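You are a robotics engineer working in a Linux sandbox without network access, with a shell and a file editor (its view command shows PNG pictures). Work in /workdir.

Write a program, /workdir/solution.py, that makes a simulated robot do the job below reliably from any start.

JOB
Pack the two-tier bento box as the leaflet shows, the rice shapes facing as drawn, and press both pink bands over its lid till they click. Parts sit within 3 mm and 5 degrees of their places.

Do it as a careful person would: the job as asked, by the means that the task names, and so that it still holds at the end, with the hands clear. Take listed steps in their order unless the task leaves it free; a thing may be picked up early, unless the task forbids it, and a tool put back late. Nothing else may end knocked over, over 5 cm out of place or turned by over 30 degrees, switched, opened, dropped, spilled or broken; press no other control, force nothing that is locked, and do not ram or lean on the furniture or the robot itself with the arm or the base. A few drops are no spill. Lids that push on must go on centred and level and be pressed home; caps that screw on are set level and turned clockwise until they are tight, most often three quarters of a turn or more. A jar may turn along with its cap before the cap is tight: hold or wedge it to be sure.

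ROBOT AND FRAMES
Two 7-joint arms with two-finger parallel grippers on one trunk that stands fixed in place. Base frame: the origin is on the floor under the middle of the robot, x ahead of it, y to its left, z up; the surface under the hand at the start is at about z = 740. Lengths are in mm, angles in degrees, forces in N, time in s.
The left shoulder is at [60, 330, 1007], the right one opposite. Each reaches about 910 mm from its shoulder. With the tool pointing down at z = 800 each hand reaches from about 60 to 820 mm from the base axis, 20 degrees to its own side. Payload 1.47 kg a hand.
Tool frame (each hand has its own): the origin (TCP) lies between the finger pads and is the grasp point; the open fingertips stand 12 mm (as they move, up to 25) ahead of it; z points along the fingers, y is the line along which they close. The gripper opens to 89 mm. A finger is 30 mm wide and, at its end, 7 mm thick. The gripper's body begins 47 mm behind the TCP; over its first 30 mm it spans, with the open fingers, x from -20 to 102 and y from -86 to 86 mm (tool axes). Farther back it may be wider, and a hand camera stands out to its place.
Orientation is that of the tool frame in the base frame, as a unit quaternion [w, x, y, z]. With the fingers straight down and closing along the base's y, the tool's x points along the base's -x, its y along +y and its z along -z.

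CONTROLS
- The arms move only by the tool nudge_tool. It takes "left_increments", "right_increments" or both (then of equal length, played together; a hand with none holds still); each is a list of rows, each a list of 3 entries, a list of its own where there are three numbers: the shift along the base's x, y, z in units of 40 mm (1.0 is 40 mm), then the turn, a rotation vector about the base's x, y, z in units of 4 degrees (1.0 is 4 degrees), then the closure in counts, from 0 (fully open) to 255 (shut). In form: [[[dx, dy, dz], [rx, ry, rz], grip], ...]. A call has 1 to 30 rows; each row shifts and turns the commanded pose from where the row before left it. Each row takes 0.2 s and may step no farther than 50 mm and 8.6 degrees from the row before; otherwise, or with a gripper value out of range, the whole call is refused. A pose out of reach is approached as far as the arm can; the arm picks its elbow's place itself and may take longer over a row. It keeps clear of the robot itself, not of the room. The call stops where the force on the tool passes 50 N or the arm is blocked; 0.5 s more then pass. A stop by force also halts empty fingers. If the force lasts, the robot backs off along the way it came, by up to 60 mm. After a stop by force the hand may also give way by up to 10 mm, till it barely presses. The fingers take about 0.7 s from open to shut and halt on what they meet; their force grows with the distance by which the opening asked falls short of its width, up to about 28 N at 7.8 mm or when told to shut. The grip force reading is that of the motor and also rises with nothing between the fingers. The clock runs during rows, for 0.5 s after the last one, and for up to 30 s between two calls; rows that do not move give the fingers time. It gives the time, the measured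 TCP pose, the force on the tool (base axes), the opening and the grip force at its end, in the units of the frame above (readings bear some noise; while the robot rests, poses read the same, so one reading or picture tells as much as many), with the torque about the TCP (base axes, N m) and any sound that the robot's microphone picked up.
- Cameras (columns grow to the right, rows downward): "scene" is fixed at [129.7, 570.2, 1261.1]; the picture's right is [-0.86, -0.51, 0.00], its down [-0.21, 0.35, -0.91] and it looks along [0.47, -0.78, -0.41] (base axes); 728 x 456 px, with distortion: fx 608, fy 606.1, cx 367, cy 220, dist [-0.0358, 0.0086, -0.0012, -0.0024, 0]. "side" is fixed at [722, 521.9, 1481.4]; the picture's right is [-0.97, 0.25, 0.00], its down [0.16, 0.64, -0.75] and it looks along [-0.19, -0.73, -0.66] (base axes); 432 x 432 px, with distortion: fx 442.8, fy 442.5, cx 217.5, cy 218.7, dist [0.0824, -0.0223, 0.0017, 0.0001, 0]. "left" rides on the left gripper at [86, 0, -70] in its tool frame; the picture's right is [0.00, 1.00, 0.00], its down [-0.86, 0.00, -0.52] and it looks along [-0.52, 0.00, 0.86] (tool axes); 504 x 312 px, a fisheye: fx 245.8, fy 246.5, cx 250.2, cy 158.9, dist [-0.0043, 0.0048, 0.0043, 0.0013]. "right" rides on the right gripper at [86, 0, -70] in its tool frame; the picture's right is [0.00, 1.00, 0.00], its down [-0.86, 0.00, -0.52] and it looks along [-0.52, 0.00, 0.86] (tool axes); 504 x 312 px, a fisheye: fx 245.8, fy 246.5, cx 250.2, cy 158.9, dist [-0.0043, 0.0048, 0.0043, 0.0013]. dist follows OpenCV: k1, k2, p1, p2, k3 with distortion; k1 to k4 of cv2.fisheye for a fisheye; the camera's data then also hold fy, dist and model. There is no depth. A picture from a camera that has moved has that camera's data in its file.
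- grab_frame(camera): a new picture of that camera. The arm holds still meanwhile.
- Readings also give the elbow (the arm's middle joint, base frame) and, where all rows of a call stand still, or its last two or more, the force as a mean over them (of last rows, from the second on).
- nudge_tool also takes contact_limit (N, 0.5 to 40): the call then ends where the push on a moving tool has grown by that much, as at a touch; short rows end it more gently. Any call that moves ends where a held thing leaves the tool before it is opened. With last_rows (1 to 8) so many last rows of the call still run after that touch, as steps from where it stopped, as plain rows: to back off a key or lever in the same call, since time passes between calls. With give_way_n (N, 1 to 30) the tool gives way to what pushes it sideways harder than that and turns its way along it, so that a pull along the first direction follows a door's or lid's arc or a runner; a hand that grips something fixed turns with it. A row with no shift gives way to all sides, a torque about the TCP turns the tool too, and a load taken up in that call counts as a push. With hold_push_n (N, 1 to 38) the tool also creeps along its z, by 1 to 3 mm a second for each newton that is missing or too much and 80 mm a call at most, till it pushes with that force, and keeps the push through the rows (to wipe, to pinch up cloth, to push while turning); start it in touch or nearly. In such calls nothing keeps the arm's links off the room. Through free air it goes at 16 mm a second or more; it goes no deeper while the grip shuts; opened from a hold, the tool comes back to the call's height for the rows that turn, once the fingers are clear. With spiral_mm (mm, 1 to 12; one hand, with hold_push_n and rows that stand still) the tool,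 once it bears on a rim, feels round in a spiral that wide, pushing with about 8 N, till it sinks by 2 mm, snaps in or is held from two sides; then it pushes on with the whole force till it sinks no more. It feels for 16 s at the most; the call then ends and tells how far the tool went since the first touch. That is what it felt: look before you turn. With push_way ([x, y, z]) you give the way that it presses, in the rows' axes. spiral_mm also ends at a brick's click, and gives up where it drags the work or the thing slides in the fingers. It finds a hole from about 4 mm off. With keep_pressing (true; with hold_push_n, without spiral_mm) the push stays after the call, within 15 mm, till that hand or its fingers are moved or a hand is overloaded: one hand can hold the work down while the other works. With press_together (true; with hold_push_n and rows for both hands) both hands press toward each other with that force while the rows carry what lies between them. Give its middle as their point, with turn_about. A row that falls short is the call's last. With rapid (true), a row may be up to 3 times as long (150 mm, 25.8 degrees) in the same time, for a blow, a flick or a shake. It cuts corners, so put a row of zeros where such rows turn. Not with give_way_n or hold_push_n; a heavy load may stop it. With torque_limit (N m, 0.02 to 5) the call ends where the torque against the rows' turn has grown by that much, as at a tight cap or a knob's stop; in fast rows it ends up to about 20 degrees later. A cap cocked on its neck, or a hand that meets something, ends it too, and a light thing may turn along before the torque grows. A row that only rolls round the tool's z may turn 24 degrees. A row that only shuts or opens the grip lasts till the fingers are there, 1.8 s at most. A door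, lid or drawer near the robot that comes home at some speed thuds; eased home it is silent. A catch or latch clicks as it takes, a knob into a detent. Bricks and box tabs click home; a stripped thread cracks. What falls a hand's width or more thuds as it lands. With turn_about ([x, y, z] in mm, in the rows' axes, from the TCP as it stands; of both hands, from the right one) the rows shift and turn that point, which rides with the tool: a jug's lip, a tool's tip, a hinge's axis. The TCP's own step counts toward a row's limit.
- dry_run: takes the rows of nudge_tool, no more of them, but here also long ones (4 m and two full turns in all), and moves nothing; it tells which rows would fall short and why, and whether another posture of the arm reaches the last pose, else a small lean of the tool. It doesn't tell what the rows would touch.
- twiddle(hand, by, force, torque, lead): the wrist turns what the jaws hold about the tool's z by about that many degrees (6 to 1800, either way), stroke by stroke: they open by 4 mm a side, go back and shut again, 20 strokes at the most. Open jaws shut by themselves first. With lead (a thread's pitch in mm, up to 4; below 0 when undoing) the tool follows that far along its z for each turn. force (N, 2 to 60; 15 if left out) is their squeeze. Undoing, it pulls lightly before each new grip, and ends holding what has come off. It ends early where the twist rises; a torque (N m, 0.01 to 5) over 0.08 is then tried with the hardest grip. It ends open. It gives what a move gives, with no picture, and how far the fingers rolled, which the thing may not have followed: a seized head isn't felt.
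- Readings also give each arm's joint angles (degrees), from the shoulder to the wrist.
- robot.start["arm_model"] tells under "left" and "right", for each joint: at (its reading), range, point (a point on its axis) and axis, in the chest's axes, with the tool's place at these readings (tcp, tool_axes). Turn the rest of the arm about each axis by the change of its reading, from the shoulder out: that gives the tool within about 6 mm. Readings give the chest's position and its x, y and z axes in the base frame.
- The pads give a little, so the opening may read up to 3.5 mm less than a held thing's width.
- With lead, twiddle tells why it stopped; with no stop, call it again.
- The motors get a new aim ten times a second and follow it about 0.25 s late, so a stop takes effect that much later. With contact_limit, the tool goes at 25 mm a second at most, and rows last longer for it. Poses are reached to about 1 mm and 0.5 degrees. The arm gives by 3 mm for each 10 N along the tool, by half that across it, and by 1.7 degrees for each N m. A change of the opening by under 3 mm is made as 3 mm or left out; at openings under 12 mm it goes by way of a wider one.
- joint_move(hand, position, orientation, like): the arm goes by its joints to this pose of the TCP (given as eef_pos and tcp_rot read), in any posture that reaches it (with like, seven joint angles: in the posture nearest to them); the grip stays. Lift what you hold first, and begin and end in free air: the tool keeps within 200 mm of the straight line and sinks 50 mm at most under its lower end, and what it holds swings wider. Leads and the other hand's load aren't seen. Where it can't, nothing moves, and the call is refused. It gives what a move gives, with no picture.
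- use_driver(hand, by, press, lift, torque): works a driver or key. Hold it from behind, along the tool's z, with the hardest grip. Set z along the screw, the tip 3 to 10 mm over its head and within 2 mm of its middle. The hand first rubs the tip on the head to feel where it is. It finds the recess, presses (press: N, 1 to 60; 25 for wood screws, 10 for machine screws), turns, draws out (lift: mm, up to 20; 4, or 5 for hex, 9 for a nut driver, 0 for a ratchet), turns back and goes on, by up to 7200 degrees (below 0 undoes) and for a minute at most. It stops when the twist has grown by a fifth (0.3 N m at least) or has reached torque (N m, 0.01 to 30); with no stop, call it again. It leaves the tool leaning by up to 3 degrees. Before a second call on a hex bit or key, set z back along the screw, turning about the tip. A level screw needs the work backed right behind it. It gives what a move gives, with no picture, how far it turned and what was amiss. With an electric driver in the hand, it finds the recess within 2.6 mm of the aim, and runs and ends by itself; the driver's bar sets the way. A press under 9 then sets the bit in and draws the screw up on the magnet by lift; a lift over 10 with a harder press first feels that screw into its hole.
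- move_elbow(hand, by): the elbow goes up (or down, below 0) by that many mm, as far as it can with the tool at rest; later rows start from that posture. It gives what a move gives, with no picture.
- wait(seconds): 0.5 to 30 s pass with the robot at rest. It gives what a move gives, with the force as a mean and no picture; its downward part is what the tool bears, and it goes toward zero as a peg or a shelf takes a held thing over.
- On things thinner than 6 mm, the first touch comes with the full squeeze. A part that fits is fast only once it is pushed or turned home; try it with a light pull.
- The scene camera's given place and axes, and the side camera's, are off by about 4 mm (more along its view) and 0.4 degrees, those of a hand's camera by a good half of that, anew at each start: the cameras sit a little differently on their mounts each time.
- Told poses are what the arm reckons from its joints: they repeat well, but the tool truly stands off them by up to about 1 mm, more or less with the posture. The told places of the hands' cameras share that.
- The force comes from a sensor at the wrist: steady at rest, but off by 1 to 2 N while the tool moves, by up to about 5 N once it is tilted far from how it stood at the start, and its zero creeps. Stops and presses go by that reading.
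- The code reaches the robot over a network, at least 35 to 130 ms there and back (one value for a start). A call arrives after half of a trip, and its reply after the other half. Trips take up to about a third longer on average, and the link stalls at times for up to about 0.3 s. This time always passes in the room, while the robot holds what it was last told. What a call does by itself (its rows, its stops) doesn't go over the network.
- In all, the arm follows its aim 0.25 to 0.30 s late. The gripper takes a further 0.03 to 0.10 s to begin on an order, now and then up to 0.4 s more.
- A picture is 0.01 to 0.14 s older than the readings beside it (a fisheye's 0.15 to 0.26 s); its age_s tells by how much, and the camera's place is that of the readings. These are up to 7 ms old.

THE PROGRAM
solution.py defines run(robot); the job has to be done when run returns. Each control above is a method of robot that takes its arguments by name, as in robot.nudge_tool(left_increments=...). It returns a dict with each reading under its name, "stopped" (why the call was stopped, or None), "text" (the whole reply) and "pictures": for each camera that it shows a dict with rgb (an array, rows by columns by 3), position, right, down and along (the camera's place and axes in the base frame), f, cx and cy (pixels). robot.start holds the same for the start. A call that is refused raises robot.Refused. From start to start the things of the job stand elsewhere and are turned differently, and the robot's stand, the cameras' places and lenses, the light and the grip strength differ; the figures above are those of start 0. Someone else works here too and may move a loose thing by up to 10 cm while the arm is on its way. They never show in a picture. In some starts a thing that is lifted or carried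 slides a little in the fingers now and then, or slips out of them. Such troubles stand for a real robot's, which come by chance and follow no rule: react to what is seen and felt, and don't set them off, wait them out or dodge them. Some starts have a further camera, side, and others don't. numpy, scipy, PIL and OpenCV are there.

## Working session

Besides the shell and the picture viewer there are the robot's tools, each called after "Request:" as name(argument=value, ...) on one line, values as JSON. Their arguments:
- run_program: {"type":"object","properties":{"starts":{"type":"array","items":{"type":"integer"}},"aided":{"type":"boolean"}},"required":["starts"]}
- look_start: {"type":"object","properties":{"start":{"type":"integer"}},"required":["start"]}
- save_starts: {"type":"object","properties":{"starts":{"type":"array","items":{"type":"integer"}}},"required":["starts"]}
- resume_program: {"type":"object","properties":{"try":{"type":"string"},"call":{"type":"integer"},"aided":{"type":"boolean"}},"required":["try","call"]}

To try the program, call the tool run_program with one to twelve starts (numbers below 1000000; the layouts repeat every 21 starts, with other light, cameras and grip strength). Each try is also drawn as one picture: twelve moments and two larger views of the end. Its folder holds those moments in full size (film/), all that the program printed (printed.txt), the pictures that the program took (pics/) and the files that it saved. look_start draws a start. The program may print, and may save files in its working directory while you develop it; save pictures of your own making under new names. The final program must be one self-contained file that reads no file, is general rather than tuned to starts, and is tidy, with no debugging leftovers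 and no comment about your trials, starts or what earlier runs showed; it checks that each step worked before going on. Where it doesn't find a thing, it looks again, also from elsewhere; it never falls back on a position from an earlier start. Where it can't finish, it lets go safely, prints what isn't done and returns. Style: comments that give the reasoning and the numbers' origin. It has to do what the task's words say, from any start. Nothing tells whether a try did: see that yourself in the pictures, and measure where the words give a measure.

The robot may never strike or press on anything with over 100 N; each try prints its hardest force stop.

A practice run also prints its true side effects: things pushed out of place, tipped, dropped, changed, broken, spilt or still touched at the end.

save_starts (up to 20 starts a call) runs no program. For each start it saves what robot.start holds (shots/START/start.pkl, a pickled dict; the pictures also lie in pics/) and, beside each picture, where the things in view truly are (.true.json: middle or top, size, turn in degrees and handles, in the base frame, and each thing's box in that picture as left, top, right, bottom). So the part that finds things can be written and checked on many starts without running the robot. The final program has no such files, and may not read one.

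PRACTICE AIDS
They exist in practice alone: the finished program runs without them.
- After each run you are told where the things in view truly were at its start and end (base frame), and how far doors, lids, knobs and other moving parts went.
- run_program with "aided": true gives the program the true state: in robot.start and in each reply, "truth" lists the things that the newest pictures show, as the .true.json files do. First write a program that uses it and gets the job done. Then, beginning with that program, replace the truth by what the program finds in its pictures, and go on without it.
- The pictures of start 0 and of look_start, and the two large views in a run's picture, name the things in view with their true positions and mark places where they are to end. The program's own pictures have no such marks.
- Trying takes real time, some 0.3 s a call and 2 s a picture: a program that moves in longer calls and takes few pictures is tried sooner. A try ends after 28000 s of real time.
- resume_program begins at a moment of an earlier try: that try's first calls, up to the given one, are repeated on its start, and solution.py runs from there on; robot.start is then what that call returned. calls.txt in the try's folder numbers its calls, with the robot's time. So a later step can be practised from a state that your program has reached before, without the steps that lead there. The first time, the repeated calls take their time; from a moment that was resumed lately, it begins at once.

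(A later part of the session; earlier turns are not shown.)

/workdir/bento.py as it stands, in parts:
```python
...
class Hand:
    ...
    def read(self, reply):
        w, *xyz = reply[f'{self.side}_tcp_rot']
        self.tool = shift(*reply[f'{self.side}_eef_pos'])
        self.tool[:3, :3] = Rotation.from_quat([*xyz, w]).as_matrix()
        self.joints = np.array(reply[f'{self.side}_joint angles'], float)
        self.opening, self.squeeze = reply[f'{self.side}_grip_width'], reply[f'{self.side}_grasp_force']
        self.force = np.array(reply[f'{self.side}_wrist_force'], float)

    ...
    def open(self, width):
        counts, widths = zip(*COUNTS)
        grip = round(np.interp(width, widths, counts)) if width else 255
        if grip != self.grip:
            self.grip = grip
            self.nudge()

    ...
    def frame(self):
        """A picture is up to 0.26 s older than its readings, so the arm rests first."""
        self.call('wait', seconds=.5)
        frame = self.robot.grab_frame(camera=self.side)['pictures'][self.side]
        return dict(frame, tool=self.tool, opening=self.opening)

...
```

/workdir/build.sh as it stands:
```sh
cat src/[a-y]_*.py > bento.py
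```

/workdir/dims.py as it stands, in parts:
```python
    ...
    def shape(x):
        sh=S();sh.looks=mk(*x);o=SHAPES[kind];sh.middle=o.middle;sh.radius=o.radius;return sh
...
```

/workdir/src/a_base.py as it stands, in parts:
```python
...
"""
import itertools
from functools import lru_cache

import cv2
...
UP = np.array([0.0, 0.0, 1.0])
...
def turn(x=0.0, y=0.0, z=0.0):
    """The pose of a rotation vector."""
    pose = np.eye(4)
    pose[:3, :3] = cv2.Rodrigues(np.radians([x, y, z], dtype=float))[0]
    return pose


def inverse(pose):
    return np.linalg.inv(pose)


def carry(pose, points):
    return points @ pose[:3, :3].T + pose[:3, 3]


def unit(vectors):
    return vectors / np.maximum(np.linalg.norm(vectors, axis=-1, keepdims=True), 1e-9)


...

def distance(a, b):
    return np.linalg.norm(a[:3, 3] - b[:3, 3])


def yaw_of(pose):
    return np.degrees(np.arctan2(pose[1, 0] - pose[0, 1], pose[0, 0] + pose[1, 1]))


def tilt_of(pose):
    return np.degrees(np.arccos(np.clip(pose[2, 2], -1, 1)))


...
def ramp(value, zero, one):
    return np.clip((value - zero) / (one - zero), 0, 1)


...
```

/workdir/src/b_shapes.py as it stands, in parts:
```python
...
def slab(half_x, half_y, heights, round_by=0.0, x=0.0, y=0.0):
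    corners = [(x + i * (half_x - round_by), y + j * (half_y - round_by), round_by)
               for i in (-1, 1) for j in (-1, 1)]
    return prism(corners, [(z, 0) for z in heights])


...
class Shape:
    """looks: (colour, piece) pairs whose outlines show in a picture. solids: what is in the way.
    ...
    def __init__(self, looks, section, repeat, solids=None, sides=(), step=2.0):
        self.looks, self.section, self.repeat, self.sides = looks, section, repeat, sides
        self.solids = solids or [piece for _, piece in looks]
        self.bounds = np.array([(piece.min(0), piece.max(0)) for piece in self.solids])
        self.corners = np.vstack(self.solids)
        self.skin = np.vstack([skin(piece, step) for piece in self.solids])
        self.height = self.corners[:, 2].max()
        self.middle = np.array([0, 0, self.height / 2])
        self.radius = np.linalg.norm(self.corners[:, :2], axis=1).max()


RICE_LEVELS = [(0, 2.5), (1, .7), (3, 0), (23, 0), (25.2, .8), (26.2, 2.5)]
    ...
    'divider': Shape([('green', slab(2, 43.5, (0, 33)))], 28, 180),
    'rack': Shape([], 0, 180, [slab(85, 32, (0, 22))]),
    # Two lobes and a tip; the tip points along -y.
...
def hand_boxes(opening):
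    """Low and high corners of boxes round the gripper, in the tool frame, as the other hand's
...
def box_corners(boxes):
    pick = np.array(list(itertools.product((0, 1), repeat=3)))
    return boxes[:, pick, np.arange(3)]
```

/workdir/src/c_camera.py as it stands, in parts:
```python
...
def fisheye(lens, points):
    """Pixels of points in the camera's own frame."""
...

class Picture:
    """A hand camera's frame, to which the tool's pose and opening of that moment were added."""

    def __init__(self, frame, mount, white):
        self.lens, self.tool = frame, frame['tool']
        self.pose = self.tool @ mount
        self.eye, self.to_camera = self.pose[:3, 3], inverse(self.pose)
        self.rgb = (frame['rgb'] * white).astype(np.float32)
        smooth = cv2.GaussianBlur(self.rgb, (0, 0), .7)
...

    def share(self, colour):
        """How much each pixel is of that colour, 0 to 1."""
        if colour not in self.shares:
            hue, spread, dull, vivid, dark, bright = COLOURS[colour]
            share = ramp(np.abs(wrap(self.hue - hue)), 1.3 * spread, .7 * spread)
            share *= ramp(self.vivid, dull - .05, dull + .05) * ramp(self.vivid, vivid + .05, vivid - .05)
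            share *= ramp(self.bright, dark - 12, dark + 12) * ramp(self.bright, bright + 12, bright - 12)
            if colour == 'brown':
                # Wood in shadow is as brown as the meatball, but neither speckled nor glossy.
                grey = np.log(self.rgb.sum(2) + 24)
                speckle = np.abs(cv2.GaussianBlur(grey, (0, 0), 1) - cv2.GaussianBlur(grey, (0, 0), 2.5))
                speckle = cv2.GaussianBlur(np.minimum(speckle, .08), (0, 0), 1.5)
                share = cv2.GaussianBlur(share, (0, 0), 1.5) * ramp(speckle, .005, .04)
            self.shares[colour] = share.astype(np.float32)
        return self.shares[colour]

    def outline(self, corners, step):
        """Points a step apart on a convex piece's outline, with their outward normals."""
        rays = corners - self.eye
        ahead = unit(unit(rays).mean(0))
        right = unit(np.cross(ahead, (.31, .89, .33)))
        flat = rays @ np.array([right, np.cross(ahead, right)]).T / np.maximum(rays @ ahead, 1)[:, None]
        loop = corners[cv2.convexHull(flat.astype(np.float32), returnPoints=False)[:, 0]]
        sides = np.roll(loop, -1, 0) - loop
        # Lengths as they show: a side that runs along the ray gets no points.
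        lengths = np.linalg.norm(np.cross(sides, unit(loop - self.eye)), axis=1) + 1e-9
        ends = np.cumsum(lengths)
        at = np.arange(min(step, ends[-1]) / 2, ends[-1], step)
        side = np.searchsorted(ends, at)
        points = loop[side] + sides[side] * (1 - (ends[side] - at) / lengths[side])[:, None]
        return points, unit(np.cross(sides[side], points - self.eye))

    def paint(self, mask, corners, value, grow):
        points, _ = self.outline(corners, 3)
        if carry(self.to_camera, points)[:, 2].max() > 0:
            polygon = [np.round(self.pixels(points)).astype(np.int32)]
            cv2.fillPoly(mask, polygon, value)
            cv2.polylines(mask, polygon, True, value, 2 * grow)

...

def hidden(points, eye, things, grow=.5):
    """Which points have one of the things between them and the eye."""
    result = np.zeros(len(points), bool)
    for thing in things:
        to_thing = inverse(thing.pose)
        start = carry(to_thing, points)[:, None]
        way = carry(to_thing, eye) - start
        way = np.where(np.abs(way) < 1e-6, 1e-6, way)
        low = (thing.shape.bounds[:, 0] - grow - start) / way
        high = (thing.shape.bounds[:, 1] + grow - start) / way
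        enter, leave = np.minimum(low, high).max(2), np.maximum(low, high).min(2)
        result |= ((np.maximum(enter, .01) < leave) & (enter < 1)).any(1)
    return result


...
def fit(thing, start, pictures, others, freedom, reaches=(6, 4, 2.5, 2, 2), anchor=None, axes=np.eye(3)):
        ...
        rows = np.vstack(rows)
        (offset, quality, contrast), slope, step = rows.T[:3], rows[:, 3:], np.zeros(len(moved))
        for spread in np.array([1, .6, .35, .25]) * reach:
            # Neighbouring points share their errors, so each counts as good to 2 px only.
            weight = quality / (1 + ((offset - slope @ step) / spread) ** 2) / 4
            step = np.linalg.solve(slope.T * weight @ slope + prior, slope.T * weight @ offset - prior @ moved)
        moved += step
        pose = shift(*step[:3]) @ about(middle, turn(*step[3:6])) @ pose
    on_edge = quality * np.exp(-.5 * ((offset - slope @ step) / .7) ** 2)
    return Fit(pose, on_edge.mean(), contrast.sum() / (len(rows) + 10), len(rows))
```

```bash
cd /workdir && grep -l "lean" e1[0-9].py; cat e12.py | head -60; echo ------; cat e16.py | head -60; ls runs/017_start12 runs/021_start12
```

```text
e11.py
e12.py
def near(S,name,p):
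    t=min(tru(S,name),key=lambda t:np.hypot(t['centre'][0]-p[0],t['centre'][1]-p[1]));return t['centre'],t['yaw'],t['tilt'],t['foot_top_z'][0]
def tipz(w): return np.sqrt(55**2-(w/2-8.93)**2)-29.94
def run(robot):
    S,l,r=hands(robot)
    r.go([400,-300,1040]);l.jump([320,380,1000],Rz(270)@DOWN)
    gf=lambda:(r.w,S['r']['right_grasp_force'],float(r.F[2]),(S['r']['stopped'] or '')[:60])
    r.jump([641,-74,930],Rz(180)@DOWN);r.width(50);r.go([641,-74,775]);r.width(36);r.go([641,-74,930]);r.jump([380,-280,930],Rz(180)@DOWN);r.go([380,-280,775.5]);r.width(50);r.by([0,0,120])
    p=np.array([380,-280.])
    for lean,dep,w,e in((-45,6,23,0),(-45,6,23,2),(-33,6,23,0),(-45,8,22,0),(-33,4,24,-2),(33,6,22,0),(-45,6,26,0)):
        R=Rz(270)@Ry(lean)@DOWN
        side=1 if R[2,0]<0 else -1
        c=np.r_[p+[0,e],760-dep]-R@[15*side,0,tipz(20)]
        r.jump(c+[0,0,100],R);r.width(14);r.go(c+[0,0,20]);r.go(c,step=10);r.width(w);a=gf();r.by([0,0,30],step=10);r.by([30,0,0]);r.by([-30,0,0]);r.look();c0=near(S,'cup',p);b=gf();r.by([0,0,-29],step=10);r.width(14);r.by([0,0,30],step=10);r.look();c1=near(S,'cup',p)
        print(lean,dep,w,a,b,c0,c1);p=np.array(c1[0][:2]);r.by([0,0,70])
    r.by([0,0,60]);r.jump([320,-300,1000],Rz(270)@DOWN)
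    l.jump([706,171,900],Rz(85)@DOWN);l.width(30)
    l.go([704.3,171.4,800]);l.grip(255);l.by([0,0,20],step=10);l.go([704,171,900]);l.go([464-85,36,900],Rz(90)@DOWN);l.go([464-85,36,855])
    l.go([464-85,36,830],step=3,contact_limit=5);l.width(20);l.by([0,0,100]);l.jump([320,380,1000],Rz(270)@DOWN)
    R=Rz(-1)@Ry(-25)@DOWN;c=np.array([801,-148,770.])-R@[0,0,12]
    r.jump(c+[-40,0,120],R);r.grip(0);r.look();r.go(c-R[:,2]*40);r.look();r.go(c,step=10);r.grip(255);r.say('lid');r.by([0,0,30],step=10);r.look();show(S,'lid');r.by([-60,0,130])
    r.jump([464,36,950],Rz(-89)@R);t=np.array([464,36,860.])-r.R@[0,0,12];r.go(t+[0,0,15]);r.look();r.go(t-[0,0,20],step=3,contact_limit=6);r.say('lid on');r.grip(0);r.by([0,0,80]);r.look();show(S,'lid');show(S,'tier')
    r.jump([545,-76,930],Rz(-28.6+90)@DOWN);r.look();r.jump([540,-190,930],Rz(5+270)@DOWN);r.look();r.jump([540,-150,950],Rz(180)@DOWN);r.look()
------
def ex(S): print('   ',[k for k in S['r']['text'].split('\n') if not k.startswith(('left','right','chest','time','stops so'))],[k for k in S['r'] if 'left' not in k and 'right' not in k and k not in('stopped','text','time_s','chest position','chest axes','stops so far','truth','pictures')])
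def run(robot):
    S,l,r=hands(robot);r.g=255
    r.by([0,0,8],step=2);r.wait();r.say('pull');ex(S);r.look();show(S,'bento')
    r.by([0,0,-10],step=2,contact_limit=3);r.width(30);ex(S)
    r.go([r.p[0],r.p[1],871]);r.grip(255);r.say('grip');ex(S)
    r.by([0,0,6],step=2);r.wait();r.say('pull');ex(S)
    r.by([0,0,-14],step=2,contact_limit=2);r.say('down');ex(S)
    for f in(4,8,15,25,38):
        S['r']=robot.nudge_tool(right_increments=[[[0,0,0],[0,0,0],255]]*8,hold_push_n=f);r.say(str(f));ex(S)
    r.look();show(S,'bento')
    r.p=r.mp;r.by([0,0,12],step=2);r.wait();r.say('pull');ex(S);r.look();show(S,'bento')
runs/017_start12:
calls.txt
film
film.png
pics
printed.txt
solution.py

runs/021_start12:
calls.txt
film
film.png
pics
printed.txt
solution.py
```

```bash
cd /workdir && python - <<'E'
import re
def sub(f,a,b,n=1):
    s=open(f).read(); assert a in s,(f,a); open(f,'w').write(s.replace(a,b,n))
sub('src/a_base.py','import itertools\n','import itertools\nfrom collections import namedtuple\n')
sub('src/a_base.py','''def distance(a, b):''','''def angle_between(a, b):
    return np.degrees(np.arccos(np.clip(unit(a) @ unit(b), -1, 1)))


def distance(a, b):''')
sub('src/a_base.py',"return np.degrees(np.arccos(np.clip(pose[2, 2], -1, 1)))","return angle_between(pose[:3, 2], UP)")
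sub('src/b_shapes.py',"'rack': Shape([], 0, 180, [slab(85, 32, (0, 22))]),","'rack': Shape([], 0, 180, [slab(85, 32, (0, 8)), slab(85, 32, (8, 20))]),")
sub('src/b_shapes.py',"        self.radius = np.linalg.norm(self.corners[:, :2], axis=1).max()\n","        self.radius = np.linalg.norm(self.corners[:, :2], axis=1).max()\n        self.symmetries = [turn(z=yaw) for yaw in range(0, 360, repeat or 15)]\n")
# split View / Picture
s=open('src/c_camera.py').read()
a=s.index('class Picture:');b=s.index('def hidden(')
new='''class View:
    """What a hand's camera has before it, with the tool at a pose and the jaws at an opening."""

    def __init__(self, lens, tool, opening, mount):
        self.lens, self.tool = lens, tool
        self.eye, self.to_camera = (tool @ mount)[:3, 3], inverse(tool @ mount)
        # The lens lights a circle of 265 px; the fingers and the gripper's body hide the rest.
        self.clear = np.zeros(lens['rgb'].shape[:2], np.uint8)
        cv2.circle(self.clear, (round(lens['cx']), round(lens['cy'])), 255, 1, -1)
        self.clear[:2] = self.clear[292:] = self.clear[:, :3] = self.clear[:, -3:] = 0
        for box in box_corners(hand_boxes(round(opening))[:8]):
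            self.paint(self.clear, carry(tool, box), 0, 2)

    def pixels(self, points):
        return fisheye(self.lens, carry(self.to_camera, points))

'''+s[s.index('    def outline(self'):b].rstrip()+'''


class Picture(View):
    """A hand camera's frame, to which the tool's pose and opening of that moment were added."""

    def __init__(self, frame, mount, white):
        super().__init__(frame, frame['tool'], frame['opening'], mount)
        self.rgb = (frame['rgb'] * white).astype(np.float32)
        smooth = cv2.GaussianBlur(self.rgb, (0, 0), .7)
        logs = np.log(smooth + 8)
        a, b = logs[..., 0] - logs[..., 1], logs[..., 2] - logs[..., 1]
        self.hue, self.vivid, self.bright = np.degrees(np.arctan2(b, a)), np.hypot(a, b), smooth.max(2)
        self.shares = {}

'''+s[s.index('    def share(self'):s.index('    def outline(self')].rstrip()+'\n\n\n'
open('src/c_camera.py','w').write(s[:a]+new+s[b:])
sub('src/c_camera.py',"""            self.shares[colour] = share""","""            if colour == 'white':
                share *= 1 - self.share('slate') * ramp(self.bright, 175, 145)
            self.shares[colour] = share""")
sub('src/c_camera.py',"""    on_edge = quality""","""    if not thing.shape.repeat:
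        pose = pose @ turn(z=-yaw_of(inverse(start) @ pose))
    on_edge = quality""")
E
sh build.sh; export OMP_NUM_THREADS=1 OPENBLAS_NUM_THREADS=1; python det.py 4 8 18 5
```

```text
== 8 wall -483.0 leaf [ 866. -323.] 17s
== 4 wall -483.0 leaf [ 868. -317.] 18s
== 18 wall -481.0 leaf [ 862. -337.] 18s
== 5 wall -483.0 leaf [ 876. -293.] !!heart[0.64 t19/20 e6 @[ 856. -398.] y136/10.0] 17s
```

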